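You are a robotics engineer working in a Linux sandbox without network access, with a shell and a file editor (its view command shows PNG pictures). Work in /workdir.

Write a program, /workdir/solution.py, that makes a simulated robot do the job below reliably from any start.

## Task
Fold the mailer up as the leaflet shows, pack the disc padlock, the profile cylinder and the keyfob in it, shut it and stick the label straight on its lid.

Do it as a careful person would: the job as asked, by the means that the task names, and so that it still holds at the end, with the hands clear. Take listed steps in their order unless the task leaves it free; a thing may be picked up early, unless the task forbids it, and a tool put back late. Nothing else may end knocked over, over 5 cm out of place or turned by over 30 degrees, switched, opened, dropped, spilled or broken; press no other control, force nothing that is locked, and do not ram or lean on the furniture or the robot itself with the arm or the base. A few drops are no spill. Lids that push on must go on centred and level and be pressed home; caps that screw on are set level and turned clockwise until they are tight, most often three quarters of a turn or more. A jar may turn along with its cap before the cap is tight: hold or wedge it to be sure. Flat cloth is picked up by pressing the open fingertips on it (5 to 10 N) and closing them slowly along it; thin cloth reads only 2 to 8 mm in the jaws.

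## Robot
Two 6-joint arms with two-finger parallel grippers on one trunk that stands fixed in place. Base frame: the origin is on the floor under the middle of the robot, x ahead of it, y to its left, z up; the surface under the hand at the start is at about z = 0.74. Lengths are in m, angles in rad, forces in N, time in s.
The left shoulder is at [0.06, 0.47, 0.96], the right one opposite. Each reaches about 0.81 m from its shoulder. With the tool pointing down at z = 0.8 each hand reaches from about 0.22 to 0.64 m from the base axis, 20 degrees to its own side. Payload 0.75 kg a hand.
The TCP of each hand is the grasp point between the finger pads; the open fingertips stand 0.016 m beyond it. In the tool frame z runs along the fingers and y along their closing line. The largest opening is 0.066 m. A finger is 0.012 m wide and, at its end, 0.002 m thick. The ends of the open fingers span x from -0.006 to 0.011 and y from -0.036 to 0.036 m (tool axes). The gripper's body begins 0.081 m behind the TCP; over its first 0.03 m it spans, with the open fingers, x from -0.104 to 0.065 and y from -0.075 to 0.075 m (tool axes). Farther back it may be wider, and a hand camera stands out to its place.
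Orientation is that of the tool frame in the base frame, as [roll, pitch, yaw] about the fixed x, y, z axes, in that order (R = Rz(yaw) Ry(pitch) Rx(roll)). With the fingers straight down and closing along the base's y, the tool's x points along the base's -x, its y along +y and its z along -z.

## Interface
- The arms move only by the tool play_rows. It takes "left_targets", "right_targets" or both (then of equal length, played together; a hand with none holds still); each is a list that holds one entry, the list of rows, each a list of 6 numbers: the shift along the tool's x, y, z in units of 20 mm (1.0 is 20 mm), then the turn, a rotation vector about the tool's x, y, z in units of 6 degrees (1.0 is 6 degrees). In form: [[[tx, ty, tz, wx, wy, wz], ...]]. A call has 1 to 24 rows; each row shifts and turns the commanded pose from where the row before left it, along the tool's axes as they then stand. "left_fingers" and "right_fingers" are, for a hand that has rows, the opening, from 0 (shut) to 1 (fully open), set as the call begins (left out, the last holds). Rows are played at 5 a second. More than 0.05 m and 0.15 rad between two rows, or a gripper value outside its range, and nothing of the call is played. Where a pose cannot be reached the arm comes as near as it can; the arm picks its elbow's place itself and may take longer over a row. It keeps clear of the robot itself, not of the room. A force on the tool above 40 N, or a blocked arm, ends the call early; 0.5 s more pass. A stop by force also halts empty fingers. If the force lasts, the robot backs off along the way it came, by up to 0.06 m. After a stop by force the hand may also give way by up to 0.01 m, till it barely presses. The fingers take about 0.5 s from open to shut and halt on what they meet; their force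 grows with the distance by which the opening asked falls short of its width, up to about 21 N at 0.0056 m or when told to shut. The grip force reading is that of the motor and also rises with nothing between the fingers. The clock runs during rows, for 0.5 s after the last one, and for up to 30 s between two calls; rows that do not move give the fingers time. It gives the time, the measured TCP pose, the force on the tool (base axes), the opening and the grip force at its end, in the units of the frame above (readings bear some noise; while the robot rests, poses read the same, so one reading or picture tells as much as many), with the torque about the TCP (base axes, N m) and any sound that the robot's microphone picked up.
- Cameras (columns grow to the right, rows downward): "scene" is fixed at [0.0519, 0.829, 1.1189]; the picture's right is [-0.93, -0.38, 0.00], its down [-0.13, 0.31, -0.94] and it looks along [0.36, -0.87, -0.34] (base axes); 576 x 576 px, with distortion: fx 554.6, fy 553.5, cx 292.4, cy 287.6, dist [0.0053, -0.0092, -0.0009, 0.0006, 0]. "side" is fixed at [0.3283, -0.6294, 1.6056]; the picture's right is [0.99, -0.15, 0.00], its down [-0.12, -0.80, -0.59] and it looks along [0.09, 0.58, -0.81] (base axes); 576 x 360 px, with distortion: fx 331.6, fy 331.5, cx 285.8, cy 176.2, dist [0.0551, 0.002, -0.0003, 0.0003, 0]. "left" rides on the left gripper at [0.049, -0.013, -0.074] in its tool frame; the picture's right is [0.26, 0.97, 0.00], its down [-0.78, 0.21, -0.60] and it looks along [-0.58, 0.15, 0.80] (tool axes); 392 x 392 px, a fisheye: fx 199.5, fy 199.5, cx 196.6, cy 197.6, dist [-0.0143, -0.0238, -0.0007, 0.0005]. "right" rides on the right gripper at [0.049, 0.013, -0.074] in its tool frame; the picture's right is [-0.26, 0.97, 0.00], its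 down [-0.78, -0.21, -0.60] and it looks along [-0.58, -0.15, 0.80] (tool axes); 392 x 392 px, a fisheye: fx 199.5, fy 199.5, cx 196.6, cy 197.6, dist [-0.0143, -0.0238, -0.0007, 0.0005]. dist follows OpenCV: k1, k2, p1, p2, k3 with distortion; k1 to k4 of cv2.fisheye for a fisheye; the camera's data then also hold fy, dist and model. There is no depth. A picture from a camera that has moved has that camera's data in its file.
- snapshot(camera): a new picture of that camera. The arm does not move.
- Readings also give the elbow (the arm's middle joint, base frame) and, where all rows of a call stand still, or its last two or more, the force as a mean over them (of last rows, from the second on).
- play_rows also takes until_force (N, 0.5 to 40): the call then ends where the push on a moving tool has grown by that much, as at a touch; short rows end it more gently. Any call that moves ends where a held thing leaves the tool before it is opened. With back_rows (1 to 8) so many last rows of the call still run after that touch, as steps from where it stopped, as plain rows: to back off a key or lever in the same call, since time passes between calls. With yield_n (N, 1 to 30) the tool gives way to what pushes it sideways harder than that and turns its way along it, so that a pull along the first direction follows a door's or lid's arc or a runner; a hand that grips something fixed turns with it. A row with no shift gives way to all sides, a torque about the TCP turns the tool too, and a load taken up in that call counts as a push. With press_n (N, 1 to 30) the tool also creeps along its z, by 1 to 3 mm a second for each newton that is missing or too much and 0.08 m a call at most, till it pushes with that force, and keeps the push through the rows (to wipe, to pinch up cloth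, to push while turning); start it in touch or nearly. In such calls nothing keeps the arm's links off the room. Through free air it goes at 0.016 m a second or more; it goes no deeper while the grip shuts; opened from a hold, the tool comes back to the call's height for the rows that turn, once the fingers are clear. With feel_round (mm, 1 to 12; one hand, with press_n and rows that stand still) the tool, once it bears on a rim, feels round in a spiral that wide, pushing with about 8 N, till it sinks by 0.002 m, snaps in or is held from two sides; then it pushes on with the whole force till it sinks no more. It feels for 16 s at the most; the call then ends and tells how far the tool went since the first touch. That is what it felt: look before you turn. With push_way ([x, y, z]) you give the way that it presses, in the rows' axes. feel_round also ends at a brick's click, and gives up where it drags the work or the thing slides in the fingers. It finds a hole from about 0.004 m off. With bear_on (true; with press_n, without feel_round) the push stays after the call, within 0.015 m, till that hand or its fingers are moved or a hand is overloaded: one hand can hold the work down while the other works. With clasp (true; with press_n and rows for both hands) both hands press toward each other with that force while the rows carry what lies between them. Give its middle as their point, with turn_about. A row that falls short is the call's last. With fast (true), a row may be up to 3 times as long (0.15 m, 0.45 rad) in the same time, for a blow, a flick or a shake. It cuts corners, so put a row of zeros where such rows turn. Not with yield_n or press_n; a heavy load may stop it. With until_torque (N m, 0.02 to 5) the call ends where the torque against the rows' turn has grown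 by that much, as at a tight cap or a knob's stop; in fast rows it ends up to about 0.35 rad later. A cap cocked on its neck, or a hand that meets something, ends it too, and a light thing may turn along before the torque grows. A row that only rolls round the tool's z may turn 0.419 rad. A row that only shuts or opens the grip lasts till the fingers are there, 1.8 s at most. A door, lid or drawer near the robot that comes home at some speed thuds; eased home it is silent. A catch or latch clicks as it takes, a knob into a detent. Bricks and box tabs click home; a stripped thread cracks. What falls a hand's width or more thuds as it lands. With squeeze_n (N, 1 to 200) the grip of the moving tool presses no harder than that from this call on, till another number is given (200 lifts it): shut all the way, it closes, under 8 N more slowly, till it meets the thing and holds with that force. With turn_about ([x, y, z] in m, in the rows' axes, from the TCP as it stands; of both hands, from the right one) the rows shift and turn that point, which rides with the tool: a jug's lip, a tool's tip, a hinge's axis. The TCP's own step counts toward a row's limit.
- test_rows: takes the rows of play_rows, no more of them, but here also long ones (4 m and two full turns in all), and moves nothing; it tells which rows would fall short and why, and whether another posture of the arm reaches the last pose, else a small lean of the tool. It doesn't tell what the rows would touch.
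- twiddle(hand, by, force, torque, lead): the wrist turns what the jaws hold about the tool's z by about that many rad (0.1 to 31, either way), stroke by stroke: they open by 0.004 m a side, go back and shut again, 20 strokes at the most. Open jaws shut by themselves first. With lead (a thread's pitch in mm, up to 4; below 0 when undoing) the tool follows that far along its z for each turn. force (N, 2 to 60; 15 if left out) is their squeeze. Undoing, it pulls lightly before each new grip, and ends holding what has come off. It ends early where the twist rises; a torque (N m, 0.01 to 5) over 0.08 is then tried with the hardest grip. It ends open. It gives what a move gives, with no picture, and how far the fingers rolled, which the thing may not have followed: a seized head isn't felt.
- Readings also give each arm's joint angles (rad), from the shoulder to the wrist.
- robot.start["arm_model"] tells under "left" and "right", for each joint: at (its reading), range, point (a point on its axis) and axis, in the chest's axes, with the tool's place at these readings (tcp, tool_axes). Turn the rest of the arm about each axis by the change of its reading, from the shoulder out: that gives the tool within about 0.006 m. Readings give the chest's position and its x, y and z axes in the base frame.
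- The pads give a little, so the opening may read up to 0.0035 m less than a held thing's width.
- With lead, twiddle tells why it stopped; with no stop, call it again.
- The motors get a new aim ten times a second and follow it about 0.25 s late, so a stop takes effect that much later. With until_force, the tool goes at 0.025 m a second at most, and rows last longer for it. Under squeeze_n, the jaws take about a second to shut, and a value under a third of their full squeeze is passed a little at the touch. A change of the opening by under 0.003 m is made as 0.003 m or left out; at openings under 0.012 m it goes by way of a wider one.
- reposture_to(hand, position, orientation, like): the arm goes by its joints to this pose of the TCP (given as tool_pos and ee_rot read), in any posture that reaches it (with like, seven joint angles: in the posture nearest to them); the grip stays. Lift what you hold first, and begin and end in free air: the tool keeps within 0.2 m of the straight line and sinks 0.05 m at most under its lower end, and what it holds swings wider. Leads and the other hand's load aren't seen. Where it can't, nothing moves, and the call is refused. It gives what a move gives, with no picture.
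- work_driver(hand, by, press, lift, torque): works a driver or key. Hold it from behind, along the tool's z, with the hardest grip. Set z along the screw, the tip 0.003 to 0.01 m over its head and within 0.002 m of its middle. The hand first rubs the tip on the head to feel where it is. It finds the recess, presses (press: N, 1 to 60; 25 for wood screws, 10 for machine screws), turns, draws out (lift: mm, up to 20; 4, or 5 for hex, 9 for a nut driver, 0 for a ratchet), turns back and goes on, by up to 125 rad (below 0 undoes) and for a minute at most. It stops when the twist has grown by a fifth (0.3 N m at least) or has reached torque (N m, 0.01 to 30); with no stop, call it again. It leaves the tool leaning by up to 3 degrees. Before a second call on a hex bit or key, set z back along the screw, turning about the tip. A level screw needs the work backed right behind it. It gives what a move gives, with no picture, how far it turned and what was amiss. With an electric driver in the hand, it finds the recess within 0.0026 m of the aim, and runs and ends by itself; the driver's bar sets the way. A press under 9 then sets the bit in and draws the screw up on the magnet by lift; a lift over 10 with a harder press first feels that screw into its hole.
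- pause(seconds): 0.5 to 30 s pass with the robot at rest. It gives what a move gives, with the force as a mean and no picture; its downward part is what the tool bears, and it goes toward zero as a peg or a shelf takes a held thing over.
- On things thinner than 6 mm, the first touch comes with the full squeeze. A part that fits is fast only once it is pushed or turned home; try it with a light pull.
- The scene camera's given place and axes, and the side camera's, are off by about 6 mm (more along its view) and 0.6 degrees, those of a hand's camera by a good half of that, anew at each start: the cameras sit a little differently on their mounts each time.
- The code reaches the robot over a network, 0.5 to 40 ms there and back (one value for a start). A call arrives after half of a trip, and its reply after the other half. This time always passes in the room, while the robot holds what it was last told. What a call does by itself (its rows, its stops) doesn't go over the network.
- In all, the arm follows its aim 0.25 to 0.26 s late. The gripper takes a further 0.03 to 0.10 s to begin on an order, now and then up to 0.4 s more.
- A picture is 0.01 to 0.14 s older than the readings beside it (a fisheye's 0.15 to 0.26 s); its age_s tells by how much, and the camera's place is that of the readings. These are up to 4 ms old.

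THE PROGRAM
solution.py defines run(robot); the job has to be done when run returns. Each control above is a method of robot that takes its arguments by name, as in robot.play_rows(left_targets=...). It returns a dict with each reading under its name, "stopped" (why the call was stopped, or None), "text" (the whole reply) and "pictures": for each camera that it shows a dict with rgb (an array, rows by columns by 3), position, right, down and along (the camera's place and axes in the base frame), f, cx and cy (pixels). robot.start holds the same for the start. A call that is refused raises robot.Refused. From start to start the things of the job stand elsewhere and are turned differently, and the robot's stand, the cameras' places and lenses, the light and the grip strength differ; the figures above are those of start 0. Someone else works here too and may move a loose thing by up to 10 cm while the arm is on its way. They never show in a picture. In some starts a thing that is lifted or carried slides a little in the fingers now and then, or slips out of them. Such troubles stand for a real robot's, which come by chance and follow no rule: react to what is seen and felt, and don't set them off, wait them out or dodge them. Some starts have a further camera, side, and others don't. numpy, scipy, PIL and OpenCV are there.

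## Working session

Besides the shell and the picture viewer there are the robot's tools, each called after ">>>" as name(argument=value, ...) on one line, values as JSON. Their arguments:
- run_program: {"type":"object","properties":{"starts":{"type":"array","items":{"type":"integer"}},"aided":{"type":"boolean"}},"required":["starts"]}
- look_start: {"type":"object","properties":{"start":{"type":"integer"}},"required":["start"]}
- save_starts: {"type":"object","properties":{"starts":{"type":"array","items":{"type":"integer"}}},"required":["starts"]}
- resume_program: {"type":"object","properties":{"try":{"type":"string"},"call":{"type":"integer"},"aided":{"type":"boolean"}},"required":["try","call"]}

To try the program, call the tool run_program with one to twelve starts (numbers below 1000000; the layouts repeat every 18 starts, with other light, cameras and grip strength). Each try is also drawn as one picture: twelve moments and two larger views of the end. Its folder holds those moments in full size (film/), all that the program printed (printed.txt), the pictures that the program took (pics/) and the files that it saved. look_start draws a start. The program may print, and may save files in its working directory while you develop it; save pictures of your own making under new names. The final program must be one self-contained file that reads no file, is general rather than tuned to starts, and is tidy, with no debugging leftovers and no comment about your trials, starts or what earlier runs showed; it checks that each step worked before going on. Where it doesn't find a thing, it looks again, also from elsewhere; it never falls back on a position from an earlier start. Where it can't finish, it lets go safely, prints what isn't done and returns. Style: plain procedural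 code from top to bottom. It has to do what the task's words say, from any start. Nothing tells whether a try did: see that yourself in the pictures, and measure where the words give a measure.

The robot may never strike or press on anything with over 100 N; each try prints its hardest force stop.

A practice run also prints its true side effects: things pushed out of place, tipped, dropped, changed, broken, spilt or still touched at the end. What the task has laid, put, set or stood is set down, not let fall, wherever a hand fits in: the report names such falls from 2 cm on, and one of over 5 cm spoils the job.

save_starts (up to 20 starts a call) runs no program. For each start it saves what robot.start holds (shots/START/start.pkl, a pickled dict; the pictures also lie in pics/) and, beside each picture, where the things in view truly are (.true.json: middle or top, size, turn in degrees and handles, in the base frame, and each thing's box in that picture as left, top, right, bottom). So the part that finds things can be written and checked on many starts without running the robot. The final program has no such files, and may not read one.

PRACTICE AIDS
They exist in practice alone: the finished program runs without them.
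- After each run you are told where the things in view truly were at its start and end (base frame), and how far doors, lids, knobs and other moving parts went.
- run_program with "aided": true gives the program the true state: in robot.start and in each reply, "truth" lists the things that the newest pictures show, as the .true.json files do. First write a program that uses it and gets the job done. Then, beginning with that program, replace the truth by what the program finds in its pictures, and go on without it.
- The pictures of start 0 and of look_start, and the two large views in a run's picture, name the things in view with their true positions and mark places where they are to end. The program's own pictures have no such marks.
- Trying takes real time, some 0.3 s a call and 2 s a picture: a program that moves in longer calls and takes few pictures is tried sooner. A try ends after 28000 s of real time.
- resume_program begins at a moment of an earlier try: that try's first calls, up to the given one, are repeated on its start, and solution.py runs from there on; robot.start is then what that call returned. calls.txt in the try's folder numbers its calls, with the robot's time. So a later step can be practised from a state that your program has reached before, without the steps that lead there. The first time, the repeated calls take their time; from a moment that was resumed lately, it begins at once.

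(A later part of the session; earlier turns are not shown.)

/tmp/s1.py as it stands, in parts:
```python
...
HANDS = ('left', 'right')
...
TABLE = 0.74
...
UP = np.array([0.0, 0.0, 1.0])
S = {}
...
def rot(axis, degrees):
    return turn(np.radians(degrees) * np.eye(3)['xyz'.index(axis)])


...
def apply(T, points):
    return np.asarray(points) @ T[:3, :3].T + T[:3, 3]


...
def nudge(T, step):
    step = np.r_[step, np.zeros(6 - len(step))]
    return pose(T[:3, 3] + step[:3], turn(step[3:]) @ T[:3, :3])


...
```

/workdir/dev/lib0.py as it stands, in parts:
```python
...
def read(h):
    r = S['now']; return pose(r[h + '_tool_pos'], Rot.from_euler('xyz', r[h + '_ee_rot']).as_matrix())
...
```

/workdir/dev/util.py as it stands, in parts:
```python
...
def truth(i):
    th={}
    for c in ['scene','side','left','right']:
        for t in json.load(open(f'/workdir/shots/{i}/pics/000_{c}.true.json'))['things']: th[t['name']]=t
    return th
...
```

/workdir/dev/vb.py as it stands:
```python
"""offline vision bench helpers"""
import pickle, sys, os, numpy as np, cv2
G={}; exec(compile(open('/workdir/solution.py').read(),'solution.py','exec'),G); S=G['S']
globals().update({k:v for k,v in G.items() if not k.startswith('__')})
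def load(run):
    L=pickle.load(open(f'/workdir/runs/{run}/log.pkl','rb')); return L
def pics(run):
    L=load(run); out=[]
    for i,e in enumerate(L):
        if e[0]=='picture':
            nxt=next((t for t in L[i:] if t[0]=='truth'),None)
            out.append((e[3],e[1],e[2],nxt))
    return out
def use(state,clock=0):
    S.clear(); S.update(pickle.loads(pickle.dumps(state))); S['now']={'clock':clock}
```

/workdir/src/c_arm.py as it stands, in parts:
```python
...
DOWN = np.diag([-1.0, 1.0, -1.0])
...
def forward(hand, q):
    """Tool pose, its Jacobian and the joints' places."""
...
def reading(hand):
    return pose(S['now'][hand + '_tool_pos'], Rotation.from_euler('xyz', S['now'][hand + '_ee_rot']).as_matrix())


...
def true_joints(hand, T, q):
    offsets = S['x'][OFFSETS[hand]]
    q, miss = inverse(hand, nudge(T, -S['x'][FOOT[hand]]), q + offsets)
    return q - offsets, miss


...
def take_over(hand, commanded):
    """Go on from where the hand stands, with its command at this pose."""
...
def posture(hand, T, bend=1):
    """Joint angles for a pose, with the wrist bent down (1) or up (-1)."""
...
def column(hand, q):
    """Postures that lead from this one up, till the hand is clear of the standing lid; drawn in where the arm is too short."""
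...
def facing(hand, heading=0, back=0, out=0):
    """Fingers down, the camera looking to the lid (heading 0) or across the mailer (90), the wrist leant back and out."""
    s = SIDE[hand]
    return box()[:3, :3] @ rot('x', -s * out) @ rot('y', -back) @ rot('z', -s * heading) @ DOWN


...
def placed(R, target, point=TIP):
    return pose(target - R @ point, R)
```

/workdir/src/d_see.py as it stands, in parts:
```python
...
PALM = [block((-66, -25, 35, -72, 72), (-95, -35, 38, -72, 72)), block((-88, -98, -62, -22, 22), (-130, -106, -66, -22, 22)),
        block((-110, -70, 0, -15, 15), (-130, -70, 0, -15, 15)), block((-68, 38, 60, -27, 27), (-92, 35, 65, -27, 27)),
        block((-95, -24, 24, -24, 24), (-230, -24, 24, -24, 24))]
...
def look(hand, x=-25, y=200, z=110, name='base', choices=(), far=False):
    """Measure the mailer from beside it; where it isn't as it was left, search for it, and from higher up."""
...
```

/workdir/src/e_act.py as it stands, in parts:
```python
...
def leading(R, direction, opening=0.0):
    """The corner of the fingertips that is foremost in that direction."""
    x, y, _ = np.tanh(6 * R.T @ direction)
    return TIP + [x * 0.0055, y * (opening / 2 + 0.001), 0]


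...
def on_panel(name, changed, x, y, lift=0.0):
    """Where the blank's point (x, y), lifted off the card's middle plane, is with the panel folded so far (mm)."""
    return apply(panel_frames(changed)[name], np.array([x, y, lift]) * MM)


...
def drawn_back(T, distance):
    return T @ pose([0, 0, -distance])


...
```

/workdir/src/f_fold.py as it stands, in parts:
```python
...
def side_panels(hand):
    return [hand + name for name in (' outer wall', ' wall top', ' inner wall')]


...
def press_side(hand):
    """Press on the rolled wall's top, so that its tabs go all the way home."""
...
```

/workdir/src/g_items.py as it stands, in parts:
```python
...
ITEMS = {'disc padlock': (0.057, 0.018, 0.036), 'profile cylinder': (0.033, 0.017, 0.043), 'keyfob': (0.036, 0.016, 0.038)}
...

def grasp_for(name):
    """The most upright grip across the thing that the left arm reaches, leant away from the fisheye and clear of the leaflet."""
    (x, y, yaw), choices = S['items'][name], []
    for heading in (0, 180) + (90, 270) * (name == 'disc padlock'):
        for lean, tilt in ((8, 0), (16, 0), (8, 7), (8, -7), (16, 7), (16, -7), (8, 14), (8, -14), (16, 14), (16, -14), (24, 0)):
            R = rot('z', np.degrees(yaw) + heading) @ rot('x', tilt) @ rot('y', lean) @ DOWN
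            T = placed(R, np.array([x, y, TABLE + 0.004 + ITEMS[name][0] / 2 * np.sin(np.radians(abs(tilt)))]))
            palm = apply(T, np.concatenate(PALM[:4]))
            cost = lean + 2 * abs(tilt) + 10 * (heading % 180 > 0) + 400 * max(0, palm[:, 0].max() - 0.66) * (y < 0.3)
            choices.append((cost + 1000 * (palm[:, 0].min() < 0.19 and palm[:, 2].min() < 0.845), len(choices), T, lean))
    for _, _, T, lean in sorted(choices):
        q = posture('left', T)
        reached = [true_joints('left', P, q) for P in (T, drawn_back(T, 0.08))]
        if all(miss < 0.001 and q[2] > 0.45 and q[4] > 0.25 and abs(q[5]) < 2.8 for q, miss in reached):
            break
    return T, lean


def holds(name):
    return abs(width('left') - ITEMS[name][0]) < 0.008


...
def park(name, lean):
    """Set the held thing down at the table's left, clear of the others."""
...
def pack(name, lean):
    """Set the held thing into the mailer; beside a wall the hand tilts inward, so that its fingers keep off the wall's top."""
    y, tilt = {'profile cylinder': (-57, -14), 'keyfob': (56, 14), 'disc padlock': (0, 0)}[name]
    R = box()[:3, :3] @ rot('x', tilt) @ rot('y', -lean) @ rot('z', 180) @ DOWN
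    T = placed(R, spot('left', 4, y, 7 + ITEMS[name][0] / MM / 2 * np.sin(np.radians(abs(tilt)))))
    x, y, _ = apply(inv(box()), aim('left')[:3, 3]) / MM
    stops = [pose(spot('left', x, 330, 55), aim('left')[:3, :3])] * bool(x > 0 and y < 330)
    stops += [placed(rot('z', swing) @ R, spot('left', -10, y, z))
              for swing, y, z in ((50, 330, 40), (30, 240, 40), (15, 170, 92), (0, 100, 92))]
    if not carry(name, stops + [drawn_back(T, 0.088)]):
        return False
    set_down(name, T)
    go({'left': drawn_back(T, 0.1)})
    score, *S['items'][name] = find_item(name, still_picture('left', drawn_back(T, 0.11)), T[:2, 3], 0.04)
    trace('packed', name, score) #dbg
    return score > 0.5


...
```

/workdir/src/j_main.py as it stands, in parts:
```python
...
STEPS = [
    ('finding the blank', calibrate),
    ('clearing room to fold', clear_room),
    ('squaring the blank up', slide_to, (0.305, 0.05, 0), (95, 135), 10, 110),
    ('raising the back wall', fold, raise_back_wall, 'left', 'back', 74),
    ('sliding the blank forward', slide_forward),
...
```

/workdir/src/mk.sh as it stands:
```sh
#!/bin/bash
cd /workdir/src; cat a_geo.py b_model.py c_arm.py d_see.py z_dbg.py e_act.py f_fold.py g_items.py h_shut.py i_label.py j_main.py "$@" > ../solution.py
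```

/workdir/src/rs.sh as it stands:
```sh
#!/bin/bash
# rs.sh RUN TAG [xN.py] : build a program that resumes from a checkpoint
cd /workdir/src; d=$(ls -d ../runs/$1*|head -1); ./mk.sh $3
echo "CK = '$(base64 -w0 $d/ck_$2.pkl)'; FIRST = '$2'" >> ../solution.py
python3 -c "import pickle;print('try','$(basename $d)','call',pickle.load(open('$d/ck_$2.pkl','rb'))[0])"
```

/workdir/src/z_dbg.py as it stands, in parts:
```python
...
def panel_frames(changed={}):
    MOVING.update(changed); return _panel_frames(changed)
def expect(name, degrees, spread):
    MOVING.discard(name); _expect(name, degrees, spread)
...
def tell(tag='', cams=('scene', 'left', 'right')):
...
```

```bash
cd /workdir/src; python3 - <<'E'
s=open('g_items.py').read()
a=s.index('def grasp_for'); b=s.index('def holds')
s=s[:a]+'''def grasp_for(name):
    """The most upright grip across the thing that the left arm reaches, clear of the leaflet and best leant away from the fisheye."""
    (x, y, yaw), choices = S['items'][name], []
    for heading in (0, 180) + (90, 270) * (name == 'disc padlock'):
        for lean in (8, 16, 24, 0, -8, -16, -24):
            for tilt in (0, 7, -7) + (14, -14) * (name != 'disc padlock'):
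                R = rot('z', np.degrees(yaw) + heading) @ rot('x', tilt) @ rot('y', lean) @ DOWN
                T = placed(R, np.array([x, y, TABLE + 0.004 + ITEMS[name][0] / 2 * np.sin(np.radians(abs(tilt)))]))
                palm = apply(T, np.concatenate(PALM[:4]))
                cost = abs(lean) + 30 * (lean < 8) + 2 * abs(tilt) + 10 * (heading % 180 > 0)
                cost += 400 * max(0, (palm[:, 0] - 0.4 * (palm[:, 2] - TABLE))[palm[:, 1] < 0.24].max(initial=0) - 0.62)
                choices.append((cost + 1000 * (palm[:, 0].min() < 0.19 and palm[:, 2].min() < 0.845), len(choices), T, lean))
    for _, _, T, lean in sorted(choices):
        q = true_joints('left', T, np.array([0.3, 0.5, 1.5, 0, 1, np.arctan2(T[1, 0], -T[0, 0])]))[0]
        reached = [true_joints('left', P, q) for P in (T, drawn_back(T, 0.08))]
        if all(miss < 0.001 and q[1] < 1.15 and q[2] > 0.45 and q[4] > 0.25 and abs(q[5]) < 2.8 for q, miss in reached):
            return T, lean
    raise RuntimeError('the %s lies out of reach' % name)


'''+s[b:]
s=s.replace('''    y, tilt = {'profile''','''    if lean < 8:
        return park(name, lean)
    y, tilt = {'profile''')
open('g_items.py','w').write(s)
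E
./mk.sh; cat > /tmp/l.py <<'E'
import sys,glob,os,time; sys.path.insert(0,'/workdir/dev')
from vb import *
import util
use(pics('058_start1')[12][2]); S['x'][:18]=0
for k in range(18):
    th=util.truth(k); out=[]
    for n in ITEMS:
        S['items'][n]=(*th[n]['centre'][:2],np.radians(th[n]['yaw']+90*(n[0]=='d')))
        t=time.time()
        try:
            T,lean=grasp_for(n); q=posture('left',T); out.append('%s lean %d tilt %d q5 %.1f%s'%(np.round(th[n]['centre'][:2],2),lean,np.degrees(np.arcsin(T[2,1])),q[5],' FLIP'*bool(q[4]<0)))
        except RuntimeError as e: out.append(str(e))
    print(k,' | '.join(out))
E
python3 /tmp/l.py
```

```text
0 [0.34 0.3 ] lean 8 tilt 0 q5 1.1 | [0.46 0.4 ] lean 8 tilt 0 q5 1.2 | [0.55 0.23] lean 8 tilt 0 q5 0.2
1 [0.65 0.17] lean -24 tilt 0 q5 -0.2 | [0.37 0.35] lean 8 tilt 0 q5 -0.3 | [0.6  0.35] lean 8 tilt 0 q5 -1.2
2 [0.58 0.33] lean 8 tilt 0 q5 -0.5 | [0.44 0.35] lean 8 tilt 0 q5 -0.4 | [0.49 0.26] lean 8 tilt 0 q5 0.1
3 [0.44 0.44] lean 8 tilt 0 q5 -0.6 | [0.48 0.29] lean 8 tilt 0 q5 -0.7 | [0.6 0.2] lean 24 tilt -7 q5 -2.7
4 [0.4  0.33] lean 8 tilt 0 q5 -0.4 | [0.44 0.48] lean 8 tilt 0 q5 -0.5 | [0.56 0.42] lean 8 tilt 0 q5 -0.7
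5 [0.54 0.3 ] lean 8 tilt 0 q5 -0.7 | [0.52 0.44] lean 8 tilt 0 q5 0.2 | [0.65 0.29] lean 0 tilt 7 q5 -1.2
6 [0.37 0.32] lean 8 tilt 0 q5 -0.9 | [0.6  0.25] lean 8 tilt 7 q5 -0.9 | [0.49 0.14] lean 8 tilt 0 q5 1.2
7 [0.28 0.34] lean 8 tilt 0 q5 0.5 | [0.42 0.29] lean 8 tilt 0 q5 0.9 | [0.59 0.24] lean 8 tilt 7 q5 -0.9
8 [0.33 0.38] lean 8 tilt 0 q5 -0.0 | [0.63 0.3 ] lean -8 tilt 0 q5 -0.7 | [0.56 0.17] lean 0 tilt 0 q5 0.7
9 [0.36 0.4 ] lean 8 tilt 0 q5 -0.4 | [0.46 0.34] lean 8 tilt 0 q5 0.3 | [0.56 0.3 ] lean 8 tilt 0 q5 0.5
10 [0.46 0.39] lean 8 tilt 0 q5 -0.7 | [0.63 0.4 ] lean 8 tilt 7 q5 -0.9 | [0.5 0.3] lean 8 tilt 0 q5 0.7
11 [0.41 0.39] lean 8 tilt 0 q5 -0.4 | [0.48 0.3 ] lean 8 tilt 0 q5 0.5 | [0.68 0.32] lean -24 tilt 0 q5 -1.1
12 [0.69 0.4 ] lean -16 tilt 0 q5 -0.0 | [0.54 0.3 ] lean 8 tilt 0 q5 -0.2 | [0.68 0.22] lean -24 tilt -14 q5 0.7
13 [0.25 0.35] lean 8 tilt 0 q5 0.5 | [0.49 0.28] lean 8 tilt 0 q5 1.6 | [0.61 0.18] lean 0 tilt 13 q5 -1.0
14 [0.53 0.31] lean 8 tilt 0 q5 -0.9 | [0.41 0.32] lean 8 tilt 0 q5 0.2 | [0.63 0.39] lean 8 tilt 0 q5 -1.4
15 [0.5 0.3] lean 8 tilt 0 q5 -0.6 | [0.26 0.37] lean 8 tilt 7 q5 1.3 | [0.63 0.25] lean 8 tilt -7 q5 1.4
16 [0.32 0.39] lean 8 tilt 0 q5 0.7 | [0.5  0.36] lean 8 tilt 0 q5 1.0 | [0.48 0.26] lean 8 tilt 0 q5 -0.9
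17 [0.46 0.31] lean 8 tilt 0 q5 -0.4 | [0.62 0.41] lean 8 tilt 0 q5 -0.7 | [0.62 0.21] lean -16 tilt 0 q5 -0.7
```

>>> run_program(starts=[1,0,2,4], aided=true)

```text
start 1: the program ran to its end; ended at 1452 s after 1121 calls; force stops 0; side effects: none; picture: runs/071_start1/film.png
truly, at the start (base frame, m): mailer middle [0.328, 0.007, 0.741], turned -119.0 degrees; disc padlock middle [0.646, 0.17, 0.749], turned 54.0 degrees; mailer inside top [0.332, 0.005, 0.743], turned -119.0 degrees; profile cylinder middle [0.367, 0.352, 0.748], turned 133.0 degrees; keyfob middle [0.605, 0.354, 0.748], turned -87.0 degrees; label middle [0.628, -0.393, 0.815], turned -56.0 degrees; mailer right back ear middle [0.35, -0.15, 0.741], turned to 0.0 degrees (shut 90.0, open 0.0); mailer right outer wall middle [0.263, -0.114, 0.741], turned to 0.0 degrees (shut 90.0, open 0.0); mailer right wall top middle [0.245, -0.146, 0.741], turned to 0.0 degrees (shut 90.0, open 0.0); mailer back wall middle [0.412, -0.039, 0.741], turned to -0.0 degrees (shut 90.0, open 0.0); mailer right inner wall middle [0.228, -0.178, 0.741], turned to 0.0 degrees (shut 90.0, open 0.0); mailer left inner wall middle [0.429, 0.191, 0.741], turned to 0.0 degrees (shut 90.0, open 0.0); mailer right lid wing middle [0.439, -0.186, 0.741], turned to 0.0 degrees (shut 90.0, open 0.0); mailer left wall top middle [0.411, 0.16, 0.741], turned to 0.0 degrees (shut 90.0, open 0.0); mailer right front ear middle [0.185, -0.061, 0.741], turned to -0.0 degrees (shut 90.0, open 0.0); mailer lid middle [0.494, -0.083, 0.741], turned to -0.0 degrees (shut 90.0, open 0.0)
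truly, at the end (base frame, m): mailer middle [0.41, 0.092, 0.741], turned -87.0 degrees; disc padlock middle [0.413, 0.094, 0.752], turned -89.0 degrees; mailer inside top [0.413, 0.092, 0.743], turned -87.0 degrees; profile cylinder middle [0.414, 0.036, 0.751], turned 3.0 degrees; keyfob middle [0.405, 0.153, 0.751], turned -177.0 degrees; label middle [0.41, 0.071, 0.808], turned -87.0 degrees; mailer left wall top middle [0.404, 0.192, 0.808], turned to 91.0 degrees (shut 90.0, open 0.0); mailer lid middle [0.41, 0.092, 0.806], turned to 91.5 degrees (shut 90.0, open 0.0); mailer left lid wing middle [0.406, 0.179, 0.782], turned to 100.3 degrees (shut 90.0, open 0.0); mailer left inner wall middle [0.404, 0.188, 0.775], turned to 88.4 degrees (shut 90.0, open 0.0); mailer left outer wall middle [0.404, 0.195, 0.775], turned to 89.6 degrees (shut 90.0, open 0.0); mailer left back ear middle [0.437, 0.194, 0.773], turned to 89.6 degrees (shut 90.0, open 0.0); mailer left front ear middle [0.37, 0.19, 0.774], turned to 89.5 degrees (shut 90.0, open 0.0); mailer right wall top middle [0.415, -0.008, 0.809], turned to 90.3 degrees (shut 90.0, open 0.0); mailer back wall middle [0.47, 0.095, 0.775], turned to 90.7 degrees (shut 90.0, open 0.0); mailer front wall middle [0.348, 0.088, 0.775], turned to 89.5 degrees (shut 90.0, open 0.0)
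truly, parts that move: mailer right back ear turns from 90 (shut) to 0 (open) degrees: 0 at the start, -18.2 to 164.4 on the way, 89.6 at the end; mailer right outer wall turns from 90 (shut) to 0 (open) degrees: 0 at the start, -2.4 to 90.4 on the way, 89.6 at the end; mailer right wall top turns from 90 (shut) to 0 (open) degrees: 0 at the start, -0.1 to 94.6 on the way, 90.3 at the end; mailer back wall turns from 90 (shut) to 0 (open) degrees: -0 at the start, -0 to 91.1 on the way, 90.7 at the end; mailer right inner wall turns from 90 (shut) to 0 (open) degrees: 0 at the start, 0 to 110.9 on the way, 89 at the end; mailer left inner wall turns from 90 (shut) to 0 (open) degrees: 0 at the start, 0 to 110.5 on the way, 88.4 at the end; mailer right lid wing turns from 90 (shut) to 0 (open) degrees: 0 at the start, 0 to 168.6 on the way, 100.6 at the end; mailer left wall top turns from 90 (shut) to 0 (open) degrees: 0 at the start, -0.1 to 98 on the way, 91 at the end
   95.5 SINGULAR left [-217.  448.   36.] [-0.24  0.09  2.69  2.17  0.11 -2.37]
   100.3 SINGULAR left [-234.  458.   25.] [-0.29  0.13  2.7   2.33  0.1  -2.54]
   105.8 NEAR LIMIT/JUMP left [-241.  454.   45.] [-0.3   0.01  2.72  1.61  0.06 -1.83] [-0.01 -0.11  0.02 -0.69 -0.03  0.68]
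time 1452.5 retries ['right outer wall']

start 0: the program ran to its end; ended at 1105 s after 861 calls; force stops 2, the hardest at 45 N; side effects: none; picture: runs/071_start0/film.png
truly, at the start (base frame, m): mailer middle [0.303, -0.057, 0.741], turned -99.0 degrees; disc padlock middle [0.339, 0.295, 0.749], turned 136.0 degrees; mailer inside top [0.307, -0.058, 0.743], turned -99.0 degrees; profile cylinder middle [0.463, 0.396, 0.748], turned 71.0 degrees; keyfob middle [0.546, 0.231, 0.748], turned -11.0 degrees; label middle [0.437, -0.392, 0.815], turned -122.0 degrees; mailer right outer wall middle [0.282, -0.193, 0.741], turned to 0.0 degrees (shut 90.0, open 0.0); mailer right back ear middle [0.376, -0.197, 0.741], turned to 0.0 degrees (shut 90.0, open 0.0); mailer back wall middle [0.397, -0.072, 0.741], turned to -0.0 degrees (shut 90.0, open 0.0); mailer right wall top middle [0.277, -0.229, 0.741], turned to 0.0 degrees (shut 90.0, open 0.0); mailer left inner wall middle [0.335, 0.151, 0.741], turned to 0.0 degrees (shut 90.0, open 0.0); mailer right front ear middle [0.191, -0.169, 0.741], turned to -0.0 degrees (shut 90.0, open 0.0); mailer front wall middle [0.209, -0.043, 0.741], turned to 0.0 degrees (shut 90.0, open 0.0); mailer right inner wall middle [0.271, -0.265, 0.741], turned to 0.0 degrees (shut 90.0, open 0.0); mailer left wall top middle [0.33, 0.115, 0.741], turned to 0.0 degrees (shut 90.0, open 0.0); mailer right lid wing middle [0.472, -0.201, 0.741], turned to 0.0 degrees (shut 90.0, open 0.0)
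truly, at the end (base frame, m): mailer middle [0.409, 0.081, 0.741], turned -86.0 degrees; disc padlock middle [0.343, 0.516, 0.749], turned 90.0 degrees; mailer inside top [0.413, 0.082, 0.743], turned -86.0 degrees; profile cylinder middle [0.504, 0.457, 0.748], turned 0.0 degrees; keyfob middle [0.444, 0.536, 0.748], turned 1.0 degrees; label middle [0.437, -0.392, 0.815], turned -122.0 degrees; mailer left lid wing middle [0.476, 0.203, 0.868], turned to -4.6 degrees (shut 90.0, open 0.0); mailer right lid wing middle [0.49, -0.03, 0.869], turned to 0.1 degrees (shut 90.0, open 0.0); mailer tuck flap middle [0.489, 0.087, 0.957], turned to 0.0 degrees (shut 90.0, open 0.0); mailer left inner wall middle [0.401, 0.194, 0.813], turned to 62.9 degrees (shut 90.0, open 0.0); mailer left wall top middle [0.399, 0.225, 0.798], turned to 44.5 degrees (shut 90.0, open 0.0); mailer lid middle [0.482, 0.086, 0.868], turned to 1.6 degrees (shut 90.0, open 0.0); mailer right front ear middle [0.379, -0.019, 0.776], turned to 93.2 degrees (shut 90.0, open 0.0); mailer left front ear middle [0.365, 0.178, 0.776], turned to 91.3 degrees (shut 90.0, open 0.0); mailer left outer wall middle [0.4, 0.205, 0.768], turned to 51.7 degrees (shut 90.0, open 0.0); mailer right back ear middle [0.453, -0.015, 0.776], turned to 91.3 degrees (shut 90.0, open 0.0)
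truly, parts that move: mailer right outer wall turns from 90 (shut) to 0 (open) degrees: 0 at the start, -1.8 to 2.3 on the way, 0 at the end; mailer right back ear turns from 90 (shut) to 0 (open) degrees: 0 at the start, -13.7 to 163.3 on the way, 91.3 at the end; mailer back wall turns from 90 (shut) to 0 (open) degrees: -0 at the start, -0 to 92.2 on the way, 84 at the end; mailer right wall top turns from 90 (shut) to 0 (open) degrees: 0 at the start, -0.2 to 2.7 on the way, -0 at the end; mailer left inner wall turns from 90 (shut) to 0 (open) degrees: 0 at the start, 0 to 112.5 on the way, 62.9 at the end; mailer right front ear turns from 90 (shut) to 0 (open) degrees: -0 at the start, -12.5 to 167.1 on the way, 93.2 at the end; mailer front wall turns from 90 (shut) to 0 (open) degrees: 0 at the start, 0 to 91.3 on the way, 85.1 at the end; mailer right inner wall turns from 90 (shut) to 0 (open) degrees: 0 at the start, 0 to 1.2 on the way, 0.7 at the end
Stopped at rolling the left side in: it did not work. Not done: rolling the left side in, locking the left side, lifting the right side, rolling the right side in, locking the right side, packing the profile cylinder, packing the keyfob, packing the disc padlock, folding the right wing, folding the left wing, shutting the lid, sticking the label on.
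time 1105.1 retries ['left outer wall', 'left outer wall', 'left outer wall', 'left outer wall']

start 2: the program ran to its end; ended at 1361 s after 1029 calls; force stops 1, the hardest at 40 N; side effects: none; picture: runs/071_start2/film.png
truly, at the start (base frame, m): mailer middle [0.292, -0.008, 0.741], turned -63.0 degrees; disc padlock middle [0.585, 0.332, 0.749], turned 41.0 degrees; mailer inside top [0.296, -0.007, 0.743], turned -63.0 degrees; profile cylinder middle [0.442, 0.353, 0.748], turned 134.0 degrees; keyfob middle [0.493, 0.261, 0.748], turned -22.0 degrees; label middle [0.567, -0.322, 0.815], turned -121.0 degrees; mailer right outer wall middle [0.355, -0.13, 0.741], turned to 0.0 degrees (shut 90.0, open 0.0); mailer right back ear middle [0.434, -0.079, 0.741], turned to 0.0 degrees (shut 90.0, open 0.0); mailer right wall top middle [0.372, -0.163, 0.741], turned to 0.0 degrees (shut 90.0, open 0.0); mailer back wall middle [0.377, 0.035, 0.741], turned to -0.0 degrees (shut 90.0, open 0.0); mailer right front ear middle [0.267, -0.165, 0.741], turned to -0.0 degrees (shut 90.0, open 0.0); mailer right inner wall middle [0.388, -0.195, 0.741], turned to 0.0 degrees (shut 90.0, open 0.0); mailer front wall middle [0.208, -0.052, 0.741], turned to 0.0 degrees (shut 90.0, open 0.0); mailer right lid wing middle [0.514, -0.026, 0.741], turned to 0.0 degrees (shut 90.0, open 0.0); mailer lid middle [0.46, 0.078, 0.741], turned to -0.0 degrees (shut 90.0, open 0.0); mailer left outer wall middle [0.229, 0.113, 0.741], turned to 0.0 degrees (shut 90.0, open 0.0)
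truly, at the end (base frame, m): mailer middle [0.392, 0.088, 0.741], turned -87.0 degrees; disc padlock middle [0.39, 0.09, 0.752], turned -88.0 degrees; mailer inside top [0.396, 0.088, 0.743], turned -87.0 degrees; profile cylinder middle [0.391, 0.032, 0.751], turned 4.0 degrees; keyfob middle [0.383, 0.149, 0.751], turned -179.0 degrees; label middle [0.395, 0.067, 0.808], turned -87.0 degrees; mailer left wall top middle [0.387, 0.188, 0.808], turned to 90.8 degrees (shut 90.0, open 0.0); mailer lid middle [0.393, 0.088, 0.806], turned to 91.5 degrees (shut 90.0, open 0.0); mailer left lid wing middle [0.389, 0.176, 0.781], turned to 99.2 degrees (shut 90.0, open 0.0); mailer left inner wall middle [0.387, 0.184, 0.775], turned to 88.6 degrees (shut 90.0, open 0.0); mailer left outer wall middle [0.387, 0.191, 0.775], turned to 89.6 degrees (shut 90.0, open 0.0); mailer left front ear middle [0.353, 0.186, 0.774], turned to 89.5 degrees (shut 90.0, open 0.0); mailer left back ear middle [0.42, 0.19, 0.773], turned to 89.6 degrees (shut 90.0, open 0.0); mailer right wall top middle [0.398, -0.012, 0.808], turned to 92.2 degrees (shut 90.0, open 0.0); mailer back wall middle [0.453, 0.091, 0.775], turned to 90.7 degrees (shut 90.0, open 0.0); mailer front wall middle [0.331, 0.085, 0.775], turned to 89.5 degrees (shut 90.0, open 0.0)
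truly, parts that move: mailer right outer wall turns from 90 (shut) to 0 (open) degrees: 0 at the start, -3 to 90.4 on the way, 89.6 at the end; mailer right back ear turns from 90 (shut) to 0 (open) degrees: 0 at the start, -21.2 to 162.5 on the way, 89.6 at the end; mailer right wall top turns from 90 (shut) to 0 (open) degrees: 0 at the start, -0.2 to 98.2 on the way, 92.2 at the end; mailer back wall turns from 90 (shut) to 0 (open) degrees: -0 at the start, -0 to 90.8 on the way, 90.7 at the end; mailer right front ear turns from 90 (shut) to 0 (open) degrees: -0 at the start, -26.7 to 167.8 on the way, 89.5 at the end; mailer right inner wall turns from 90 (shut) to 0 (open) degrees: 0 at the start, 0 to 106.6 on the way, 87.2 at the end; mailer front wall turns from 90 (shut) to 0 (open) degrees: 0 at the start, 0 to 91.5 on the way, 89.5 at the end; mailer right lid wing turns from 90 (shut) to 0 (open) degrees: 0 at the start, 0 to 169.9 on the way, 101.4 at the end
time 1360.8 retries []

start 4: the program ran to its end; ended at 309 s after 212 calls; force stops 0; side effects: none; picture: runs/071_start4/film.png
truly, at the start (base frame, m): mailer middle [0.271, 0.143, 0.741], turned -100.0 degrees; disc padlock middle [0.397, 0.33, 0.749], turned 36.0 degrees; mailer inside top [0.275, 0.142, 0.743], turned -100.0 degrees; profile cylinder middle [0.435, 0.478, 0.748], turned 145.0 degrees; keyfob middle [0.555, 0.42, 0.748], turned 130.0 degrees; label middle [0.465, -0.291, 0.815], turned -71.0 degrees; mailer right outer wall middle [0.247, 0.008, 0.741], turned to 0.0 degrees (shut 90.0, open 0.0); mailer right back ear middle [0.34, 0.001, 0.741], turned to 0.0 degrees (shut 90.0, open 0.0); mailer right wall top middle [0.24, -0.028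, 0.741], turned to 0.0 degrees (shut 90.0, open 0.0); mailer right inner wall middle [0.234, -0.064, 0.741], turned to 0.0 degrees (shut 90.0, open 0.0); mailer back wall middle [0.365, 0.126, 0.741], turned to -0.0 degrees (shut 90.0, open 0.0); mailer right front ear middle [0.156, 0.034, 0.741], turned to -0.0 degrees (shut 90.0, open 0.0); mailer left inner wall middle [0.308, 0.35, 0.741], turned to 0.0 degrees (shut 90.0, open 0.0); mailer left wall top middle [0.302, 0.314, 0.741], turned to 0.0 degrees (shut 90.0, open 0.0); mailer right lid wing middle [0.436, -0.006, 0.741], turned to 0.0 degrees (shut 90.0, open 0.0); mailer left outer wall middle [0.295, 0.278, 0.741], turned to 0.0 degrees (shut 90.0, open 0.0)
truly, at the end (base frame, m): mailer middle [0.392, 0.086, 0.742], turned -91.0 degrees; disc padlock middle [0.337, 0.474, 0.749], turned 80.0 degrees; mailer inside top [0.396, 0.086, 0.743], turned -91.0 degrees; profile cylinder middle [0.435, 0.478, 0.748], turned 145.0 degrees; keyfob middle [0.555, 0.42, 0.748], turned 130.0 degrees; label middle [0.465, -0.291, 0.815], turned -71.0 degrees; mailer left lid wing middle [0.476, 0.202, 0.867], turned to 4.5 degrees (shut 90.0, open 0.0); mailer tuck flap middle [0.492, 0.085, 0.955], turned to 0.0 degrees (shut 90.0, open 0.0); mailer right lid wing middle [0.476, -0.032, 0.867], turned to 0.1 degrees (shut 90.0, open 0.0); mailer lid middle [0.477, 0.085, 0.866], turned to 2.1 degrees (shut 90.0, open 0.0); mailer left back ear middle [0.463, 0.213, 0.772], turned to -5.6 degrees (shut 90.0, open 0.0); mailer left wall top middle [0.393, 0.26, 0.742], turned to -0.1 degrees (shut 90.0, open 0.0); mailer left inner wall middle [0.394, 0.296, 0.742], turned to 0.1 degrees (shut 90.0, open 0.0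); mailer left outer wall middle [0.393, 0.223, 0.742], turned to 0.0 degrees (shut 90.0, open 0.0); mailer left front ear middle [0.299, 0.215, 0.742], turned to 0.0 degrees (shut 90.0, open 0.0); mailer right back ear middle [0.461, -0.042, 0.772], turned to -5.6 degrees (shut 90.0, open 0.0)
truly, parts that move: mailer right outer wall turns from 90 (shut) to 0 (open) degrees: 0 at the start, -0.1 to 0.6 on the way, -0 at the end; mailer right back ear turns from 90 (shut) to 0 (open) degrees: 0 at the start, -16.5 to 0.3 on the way, -5.6 at the end; mailer right wall top turns from 90 (shut) to 0 (open) degrees: 0 at the start, -0.1 to 0.7 on the way, 0.6 at the end; mailer right inner wall turns from 90 (shut) to 0 (open) degrees: 0 at the start, 0 to 0.1 on the way, 0.1 at the end; mailer back wall turns from 90 (shut) to 0 (open) degrees: -0 at the start, -0 to 84.3 on the way, 78.3 at the end; mailer right front ear turns from 90 (shut) to 0 (open) degrees: -0 at the start, -0 to 0.6 on the way, 0.6 at the end; mailer left inner wall turns from 90 (shut) to 0 (open) degrees: 0 at the start, 0 to 0.1 on the way, 0.1 at the end; mailer left wall top turns from 90 (shut) to 0 (open) degrees: 0 at the start, -0.1 to 0 on the way, -0.1 at the end
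Stopped at folding the left back ear: it found no way there; nothing moved. Not done: folding the left back ear, folding the right back ear, raising the front wall, folding the left front ear, folding the right front ear, lifting the left side, rolling the left side in, locking the left side, lifting the right side, rolling the right side in, locking the right side, packing the profile cylinder, packing the keyfob, packing the disc padlock, folding the right wing, folding the left wing, shutting the lid, sticking the label on.
time 309.2 retries []
```

```bash
cd /workdir/runs; sed -n '/step 10/,$p' 071_start0/notes.txt | grep -v share | cut -c1-170; echo; tail -12 071_start4/notes.txt | cut -c1-200; echo; grep -h -B3 -A2 '   !' 071_start2/notes.txt | cut -c1-170; sed -n '/step 13/,/step 16/p' 071_start1/notes.txt | grep -v share | cut -c1-170
```

```text
  640 == step 10 lifting the left side
  697 est left outer wall 85/122 back=73 front=86 lid=5 LOW=38 LWT=4 LIW=8 LBE=94 LFE=96 LW=5 RBE=91 RFE=88
  697 TRUE     (5 -2 0 tilt 0) front=85 LOW=36 LWT=4 LIW=9 LFE=94 LW=4 RFE=94
  697 == step 11 rolling the left side in
  731 TRUE level (2 -3 0 tilt 0) back=74 front=91 LOW=90 LWT=51 LIW=21 LBE=97 LFE=94 LW=4 RBE=93 RFE=94
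  752 TRUE astride (1 -4 0 tilt 0) back=92 front=86 LOW=89 LWT=97 LIW=62 LBE=90 LFE=90 RBE=89 RFE=94
  755  l 755: -28 100 20.7 err 0.2 -0.1 -1.3 F 2 -3 -6 w 8
  759 0 l 759: -28 100 14.4 err 0.4 0.1 -2.3 F -2 1 9 w 9
  759 0 l 759: -27 100 10.5 err 0.6 -0.1 -2.2 F 1 0 9 w 9
  760 0 l 760: -27 100 7.2 err 0.5 -0.1 -1.5 F 1 -1 10 w 9
  761 0 l 761: -28 100 2.9 err 0.1 -0.1 -1.8 F 2 -2 9 w 9
  767  l 767: -29 100 22.9 err -0.8 0.3 -3.1 F 2 -1 -8 w 9
  771 0 l 771: -30 101 15.8 err -1.5 0.5 -3.1 F 1 -2 9 w 9
  771 0 l 771: -31 101 12.5 err -1.6 0.3 -2.4 F 1 -2 8 w 9
  772 0 l 772: -31 101 7.9 err -1.8 0.2 -3.0 F 1 -1 8 w 9
  773 0 l 773: -31 101 5.1 err -1.7 0.2 -1.7 F 1 -1 10 w 9
  778  l 778: -28 100 15.7 err 0.3 -0.4 -3.3 F 2 -2 -8 w 8
  782 0 l 782: -27 99 8.7 err 0.7 -0.4 -3.0 F 0 0 8 w 9
  783 0 l 783: -27 99 5.1 err 1.0 -0.4 -2.6 F 1 0 9 w 9
  783 0 l 783: -27 99 2.4 err 0.9 -0.4 -1.3 F 0 0 13 w 9
  808 est left outer wall 142/158 back=90 front=85 lid=3 LOW=85 LWT=86 LIW=100 LBE=86 LFE=84 RBE=88 RFE=88
  808 TRUE     (6 -3 0 tilt 0) front=84 LOW=90 LWT=70 LIW=107 LFE=90 LW=-2 RFE=94
  850 TRUE level (3 -2 -1 tilt 0) back=86 front=89 LOW=90 LWT=53 LIW=66 LBE=90 LFE=90 LW=-2 RBE=90 RFE=94
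  870 TRUE astride (7 -6 3 tilt 0) back=92 front=84 LOW=89 LWT=63 LIW=103 LBE=90 LFE=89 RBE=94 RFE=93
  873  l 873: -28 98 20.2 err -0.5 -2.1 -1.8 F 5 -7 -9 w 9
  876 0 l 876: -28 98 14.2 err 0.5 0.4 -2.0 F 1 -1 10 w 9
  877 0 l 877: -29 98 10.3 err -0.1 0.2 -1.9 F 2 -2 9 w 9
  878 0 l 878: -29 98 5.7 err -0.2 0.3 -2.6 F 3 -1 8 w 9
  879 0 l 879: -29 98 2.4 err -0.7 0.3 -1.9 F 1 -1 9 w 9
  885  l 885: -28 99 24.3 err -0.1 -1.1 -1.7 F 3 -4 -9 w 9
  887 0 l 887: -29 99 18.6 err -0.9 0.3 -1.7 F 0 0 10 w 9
  889 0 l 889: -30 99 13.7 err -1.4 0.2 -2.6 F 2 -3 8 w 9
  890 0 l 890: -30 99 10.0 err -1.7 0.1 -2.3 F 2 -2 8 w 9
  891 0 l 891: -31 99 5.1 err -2.3 0.1 -3.1 F 2 -2 9 w 9
  892 0 l 892: -31 99 2.4 err -2.6 0.1 -1.8 F 0 -1 10 w 10
  897  l 897: -26 99 17.3 err 2.1 -0.9 -1.7 F 2 -3 -8 w 9
  900 0 l 900: -25 100 11.7 err 0.7 0.5 -1.6 F 0 0 8 w 9
  901 0 l 901: -25 99 7.3 err 0.8 0.3 -2.0 F 0 0 8 w 9
  902 0 l 902: -26 99 2.5 err 0.2 0.4 -2.9 F 0 -1 9 w 9
  925 est left outer wall 189/193 back=84 front=85 LOW=52 LWT=44 LIW=70 LBE=95 LFE=89 LW=-3 RBE=89 RFE=92
  925 TRUE     (5 -2 -1 tilt 0) front=87 LOW=52 LWT=49 LIW=66 LFE=87 LW=-5 RFE=93
  972 TRUE level (4 -5 -2 tilt 0) back=83 front=91 LOW=89 LWT=54 LIW=58 LBE=92 LFE=90 LW=-5 RBE=90 RFE=93
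  991    ! 991.6 stopped in row 11 (left hand): the force on the tool passed its limit at 42 N (the readings are from after the stop); the commanded pose is now the measu
 1012 est left outer wall 187/196 back=84 front=85 LOW=55 LWT=39 LIW=69 LBE=98 LFE=95 LW=-4 RBE=89 RFE=87
 1012 TRUE     (5 -2 0 tilt 0) front=85 LOW=52 LWT=49 LIW=61 LFE=91 LW=-5 RFE=93
 1058 TRUE level (5 -5 -2 tilt 0) back=84 front=90 LOW=89 LWT=52 LIW=60 LBE=92 LFE=91 LW=-5 RBE=89 RFE=93
 1077    ! 1077.7 stopped in row 10 (left hand): the force on the tool passed its limit at 45 N (the readings are from after the stop); the commanded pose is now the meas
 1098 est left outer wall 121/169 back=84 front=85 LOW=52 LWT=39 LIW=66 LBE=97 LFE=93 LW=-5 RBE=88 RFE=86
 1098 TRUE     (6 -3 0 tilt 0) front=85 LOW=52 LWT=44 LIW=63 LFE=91 LW=-5 RFE=93
 1105 end

  125 == step 3 raising the back wall
  227 TRUE top (-3 1 0 tilt 0) back=142 LBE=-16 LW=-27 RBE=-16
  248 share left 0.9 fit011 [ 0.306  0.058 -0.048]  32/35
  256 share right 0.9 fit012 [ 0.307  0.055 -0.05 ]  0/0
  256 est back 66/74 back=84 lid=3 LBE=-6 LW=4 RBE=-6
  256 TRUE     (-3 0 0 tilt 0) back=86 LBE=-6 LW=5 RBE=-6
  256 == step 4 sliding the blank forward
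  268 label [-0.9 -0.6  1.8] [0.  0.  0.1] 1.0
  286 share left 0.91 fit014 [ 0.394  0.087 -0.001]  0/0
  288 share right 0.9 fit015 [0.394 0.086 0.001]  0/0
  288 == step 5 folding the left back ear
  309 end

  423 est right back ear 53/57 back=75 lid=5 LBE=92 LW=5 RBE=96
  423 TRUE     (-2 -1 1 tilt 0) back=77 LBE=94 LW=4 RBE=93
  423 == step 7 raising the front wall
  444    ! 444.2 stopped in row 5 (left hand): the force on the tool passed its limit at 40 N (the readings are from after the stop); the commanded pose is now the measur
  511 TRUE top (5 -2 1 tilt 0) back=77 front=149 LBE=94 LFE=-38 RBE=93 RFE=-27
  530 share left 0.88 fit020 [0.397 0.088 0.027]  108/131
  799 == step 13 lifting the right side
  856 est right outer wall 105/132 back=89 front=90 lid=6 LOW=90 LWT=90 LIW=90 LBE=90 LFE=90 LW=2 ROW=25 RWT=3 RIW=6 RBE=90 RFE=92
  856 TRUE     (6 -1 -1 tilt 0) front=89 LOW=90 LWT=91 LIW=88 LFE=90 LW=4 ROW=22 RWT=4 RIW=10 RFE=92
  856 == step 14 rolling the right side in
  891 TRUE level (8 1 1 tilt 0) back=91 front=89 LOW=90 LWT=91 LIW=88 LFE=90 ROW=79 RWT=20 RIW=74 RBE=90 RFE=92
  895 TRUE astride (7 1 1 tilt 0) back=90 front=89 LOW=90 LWT=91 LIW=88 LFE=90 ROW=89 RWT=90 RIW=75 RBE=90 RFE=90
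  898  r 898: -38 -81 34.6 err -10.7 18.0 12.5 F 5 18 0 w 0
  901 0 r 901: -42 -77 27.2 err -4.3 3.6 -3.3 F 3 7 9 w 0
  902 0 r 902: -42 -76 25.6 err -4.3 4.6 -1.0 F 4 9 12 w 0
  902 0 r 902: -41 -76 24.9 err -4.2 4.9 2.3 F 4 8 13 w 0
  903 0 r 903: -41 -75 23.6 err -3.7 5.8 5.0 F 4 7 16 w 0
  904 0 r 904: -40 -73 21.5 err -3.2 7.2 6.9 F 4 9 17 w 0
  905 0 r 905: -40 -73 20.4 err -2.8 7.7 9.8 F 0 2 19 w 0
  906 0 r 906: -39 -71 18.4 err -2.5 9.1 11.8 F 2 7 20 w 0
  911  r 911: -44 -85 29.1 err -16.4 14.3 3.1 F 0 9 -6 w 0
  914 0 r 914: -48 -81 22.8 err -4.0 3.6 -2.3 F 1 5 9 w 0
  915 0 r 915: -49 -79 20.1 err -5.5 5.1 -1.0 F 4 9 10 w 0
  916 0 r 916: -50 -78 18.5 err -6.2 5.9 1.4 F 1 5 13 w 0
  917 0 r 917: -49 -77 16.9 err -5.5 6.8 3.8 F 0 4 15 w 0
  918 0 r 918: -48 -77 14.3 err -5.0 7.2 5.2 F 0 1 16 w 0
  919 0 r 919: -47 -75 11.4 err -4.1 8.5 6.2 F 3 8 16 w 0
  924  r 924: -42 -82 25.1 err -15.4 16.6 6.1 F 5 16 -4 w 0
  927 0 r 927: -46 -78 18.2 err -4.1 3.4 -2.9 F -2 -1 8 w 0
  928 0 r 928: -48 -77 16.0 err -5.5 4.8 -1.1 F 3 9 9 w 0
  928 0 r 928: -48 -76 12.7 err -6.0 5.3 -0.4 F -2 0 12 w 0
  929 0 r 929: -48 -76 11.0 err -5.8 5.5 1.9 F -1 2 14 w 0
  930 0 r 930: -47 -75 8.6 err -5.0 6.4 3.5 F 1 5 14 w 0
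  955 est right outer wall 125/163 back=87 front=90 lid=8 LOW=90 LWT=90 LIW=90 LBE=90 LFE=90 LW=2 ROW=51 RWT=38 RIW=57 RBE=92 RFE=87
  955 TRUE     (6 -1 0 tilt 0) front=90 LOW=90 LWT=91 LIW=88 LFE=90 LW=4 ROW=51 RWT=55 RIW=41 RFE=89
  986 TRUE level (7 0 0 tilt 0) back=90 front=89 LOW=90 LWT=91 LIW=88 LFE=90 ROW=90 RWT=71 RIW=51 RBE=90 RFE=90
  989 TRUE astride (7 0 0 tilt 0) back=90 front=89 LOW=90 LWT=91 LIW=88 LFE=90 ROW=89 RWT=94 RIW=69 RBE=90 RFE=90
  992  r 992: -31 -99 18.3 err -3.1 0.8 -3.7 F 6 12 -9 w 8
  995 2 r 995: -31 -99 11.6 err -0.3 0.5 -2.7 F 0 1 8 w 9
 1019 est right outer wall 164/185 back=89 front=90 lid=4 LOW=90 LWT=90 LIW=90 LBE=90 LFE=90 LW=2 ROW=90 RWT=80 RIW=100 RBE=90 RFE=90
 1019 TRUE     (7 -2 0 tilt 0) front=89 LOW=90 LWT=91 LIW=88 LFE=90 LW=4 ROW=90 RWT=80 RIW=99 RFE=90
 1019 == step 15 locking the right side
 1029 2 r 1029: -3 -98 69.4 err -0.6 0.3 -1.6 F 5 12 24 w 0
 1032 TRUE pressed (6 -3 0 tilt 0) back=89 front=89 lid=4 LOW=90 LWT=91 LW=4 ROW=90 RWT=90 RIW=89 RBE=90 RFE=90
 1032 == step 16 packing the profile cylinder
```

```bash
cd /workdir/runs; awk '$0 ~ /80[0-9]\.|79[0-9]\.|81[0-2]\./' 071_start0/calls.txt | cut -c1-100 | tail -22; tail -8 071_start4/calls.txt | cut -c1-260; cat ../src/x26.py | tail -25; python3 - <<'E'
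import pickle
L=pickle.load(open('071_start4/log.pkl','rb'))
import numpy as np
for e in L[-7:]:
    if e[0]=='move': print(e[1]['clock'],e[1]['left_tool_pos'],np.round(e[2]['left'],2),e[1]['right_tool_pos'],np.round(e[2]['right'],2))
E
```

```text
575 790.5 s play_rows
576 791.7 s play_rows
577 792.8 s play_rows
578 793.9 s reposture_to
579 795.1 s reposture_to
580 796.8 s reposture_to
581 798.0 s reposture_to
582 799.1 s reposture_to
583 800.2 s play_rows
584 800.2 s snapshot
585 802.0 s reposture_to
586 803.1 s reposture_to
587 804.9 s reposture_to
588 806.2 s reposture_to
589 807.3 s reposture_to
590 808.6 s play_rows
591 808.6 s snapshot
592 808.7 s snapshot
593 808.7 s snapshot
594 808.8 s snapshot
595 809.9 s reposture_to
596 811.2 s reposture_to
204 300.6 s reposture_to
205 301.7 s reposture_to
206 302.9 s play_rows
207 303.7 s reposture_to
208 305.8 s play_rows
209 307.0 s reposture_to
210 308.1 s reposture_to
211 309.2 s reposture_to
        grip_back_ear(holder)
    show(hand); tell('pulled')
    for y, z, out in ((77, 70, 8), (76, 62, 4), (76, 52, 0), (76, 40, 0), (80, 28, 0)):
        go({hand: (over_side(hand, y, z, 180, out), -UP * 4)}, step=0.006); show(hand); tell(z)
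    lock_side(hand)


def lock_side(hand):
    T = placed(facing(hand, 180, 0, 0), spot(hand, -28, 100, 15))
    go({hand: T}, {hand: 0.028}); show(hand); tell('near')
    go({hand: [T, nudge(T, UP * 0.003), nudge(T, UP * 0.007)]}, {hand: 0}, rest=5)
    show(hand); tell('squeezed')
    T = where(hand)
    go({hand: T}, {hand: 0}, rest=2, squeeze_n=6)
    for d in (4, 8, 12):
        go({hand: (nudge(T, -UP * d * MM), -UP * 8)}, rest=1); show(hand, S['clicks']); tell('dragged')
    for w in (0.02, 0.03):
        go({hand: (nudge(T, -UP * 0.006), NO_FORCE)}, {hand: w}, rest=2, squeeze_n=200); show(hand); tell('open')
    go({hand: placed(facing(hand, 180, 0, 0), spot(hand, -28, 100, 90))}); tell('up')
    T = placed(facing(hand, 90, 0, 0), spot(hand, -10, 97, 71))
    go({hand: nudge(T, UP * 0.02)}); go({hand: nudge(T, UP * 0.008)}, {hand: 0.05})
    for f in (0, 8, 16, 24):
        go({hand: (T, -UP * f)}, step=0.004, rest=1); show(hand, S['clicks']); tell('pressed')
    go({hand: [T, nudge(T, UP * 0.08)]})
STEPS[11] = ('x', roll_side, 'left'); LAST = 12
293.8 [0.367, 0.2703, 0.9101] [ 0.55  0.2   1.84  0.05  1.2  -1.05] [0.3736, -0.1314, 1.0379] [ 0.57  0.1   1.38  0.62  1.32 -1.02]
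294.8 [0.3671, 0.2702, 0.9103] [ 0.55  0.2   1.84  0.05  1.2  -1.05] [0.3734, -0.132, 0.947] [ 0.57  0.1   1.69  0.71  1.07 -1.23]
295.8 [0.3672, 0.2702, 0.9105] [ 0.55  0.2   1.84  0.05  1.2  -1.05] [0.3727, -0.1318, 0.8513] [ 0.57  0.2   1.88  0.86  0.85 -1.49]
297.2 [0.3674, 0.2702, 0.9108] [ 0.55  0.2   1.84  0.05  1.2  -1.05] [0.373, -0.0838, 0.768] [ 0.67  0.66  1.86  1.37  0.58 -2.06]
299.5 [0.3675, 0.2701, 0.9112] [ 0.55  0.2   1.84  0.05  1.2  -1.05] [0.3746, -0.0821, 0.7605] [ 0.67  0.68  1.85  1.4   0.58 -2.09]
300.6 [0.3643, 0.2728, 0.9857] [ 0.55  0.2   1.84  0.05  1.2  -1.05] [0.3746, -0.0821, 0.7604] [ 0.67  0.68  1.85  1.4   0.58 -2.09]
301.7 [0.3676, 0.2712, 1.0782] [ 0.55  0.13  1.67  0.05  1.48 -1.04] [0.3746, -0.0821, 0.7604] [ 0.67  0.68  1.85  1.4   0.58 -2.09]
```

```bash
cd /workdir/src; cat > /tmp/l.py <<'E'
import sys,glob,os,time; sys.path.insert(0,'/workdir/dev')
from vb import *
for run in ('071_start4','071_start2'):
    n,st=pickle.load(open(f'/workdir/runs/{run}/ck_5.pkl','rb')); use(st)
    hand='left'; name='left back ear'; R=facing(hand,90,7,56); push=panel_frames({name:-33})[name][:3,2]
    P=placed(R,on_panel(name,{name:-33},93.5,146,-1.5),leading(R,push))
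    ps=column(hand,posture(hand,nudge(drawn_back(P,0.07),UP*0.04),-1)); q0=column(hand,S['q'][hand])[-1]
    print(run,q0.round(2),[p.round(2) for p in ps])
    print([forward(hand,q0+t*(ps[-1]-q0))[0][:3,3].round(2).tolist() for t in np.linspace(0,1,7)])
E
python3 /tmp/l.py
cat > x27.py <<'E'


def xp(hand):
    tell('before'); press_side(hand)
STEPS[11] = ('x', xp, 'left'); LAST = 12
_restore = restore
def restore():
    first = _restore(); S['clicks'] = 0
    for h in HANDS: take_over(h, reading(h))
    for name, d in zip(side_panels('left'), (90, 72, 106)): expect(name, d, 1)
    expect('back', 90, 3); look('left'); return first
E
./rs.sh 071_start0 11 x27.py
```

```text
071_start4 [ 0.55  0.09  1.35  0.05  1.8  -1.02] [array([ 0.04,  0.5 ,  1.91, -1.87, -1.  ,  0.79]), array([ 0.04,  0.28,  1.83, -2.03, -1.11,  1.11]), array([ 0.04,  0.15,  1.63, -2.14, -1.27,  1.41]), array([ 0.04,  0.13,  1.3 , -2.2 , -1.47,  1.7 ])]
[[0.37, 0.27, 1.09], [0.51, 0.31, 1.12], [0.6, 0.34, 1.21], [0.63, 0.33, 1.3], [0.61, 0.28, 1.32], [0.56, 0.25, 1.27], [0.49, 0.29, 1.18]]
071_start2 [ 0.56  0.07  1.38  0.03  1.77 -1.05] [array([ 0.05,  0.48,  1.94, -1.89, -1.02,  0.75]), array([ 0.05,  0.25,  1.86, -2.04, -1.13,  1.07]), array([ 0.05,  0.13,  1.67, -2.15, -1.3 ,  1.37]), array([ 0.05,  0.11,  1.33, -2.2 , -1.5 ,  1.66])]
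[[0.36, 0.27, 1.09], [0.51, 0.31, 1.12], [0.6, 0.34, 1.21], [0.62, 0.32, 1.3], [0.6, 0.27, 1.32], [0.54, 0.25, 1.26], [0.47, 0.29, 1.18]]
try 071_start0 call 491
```

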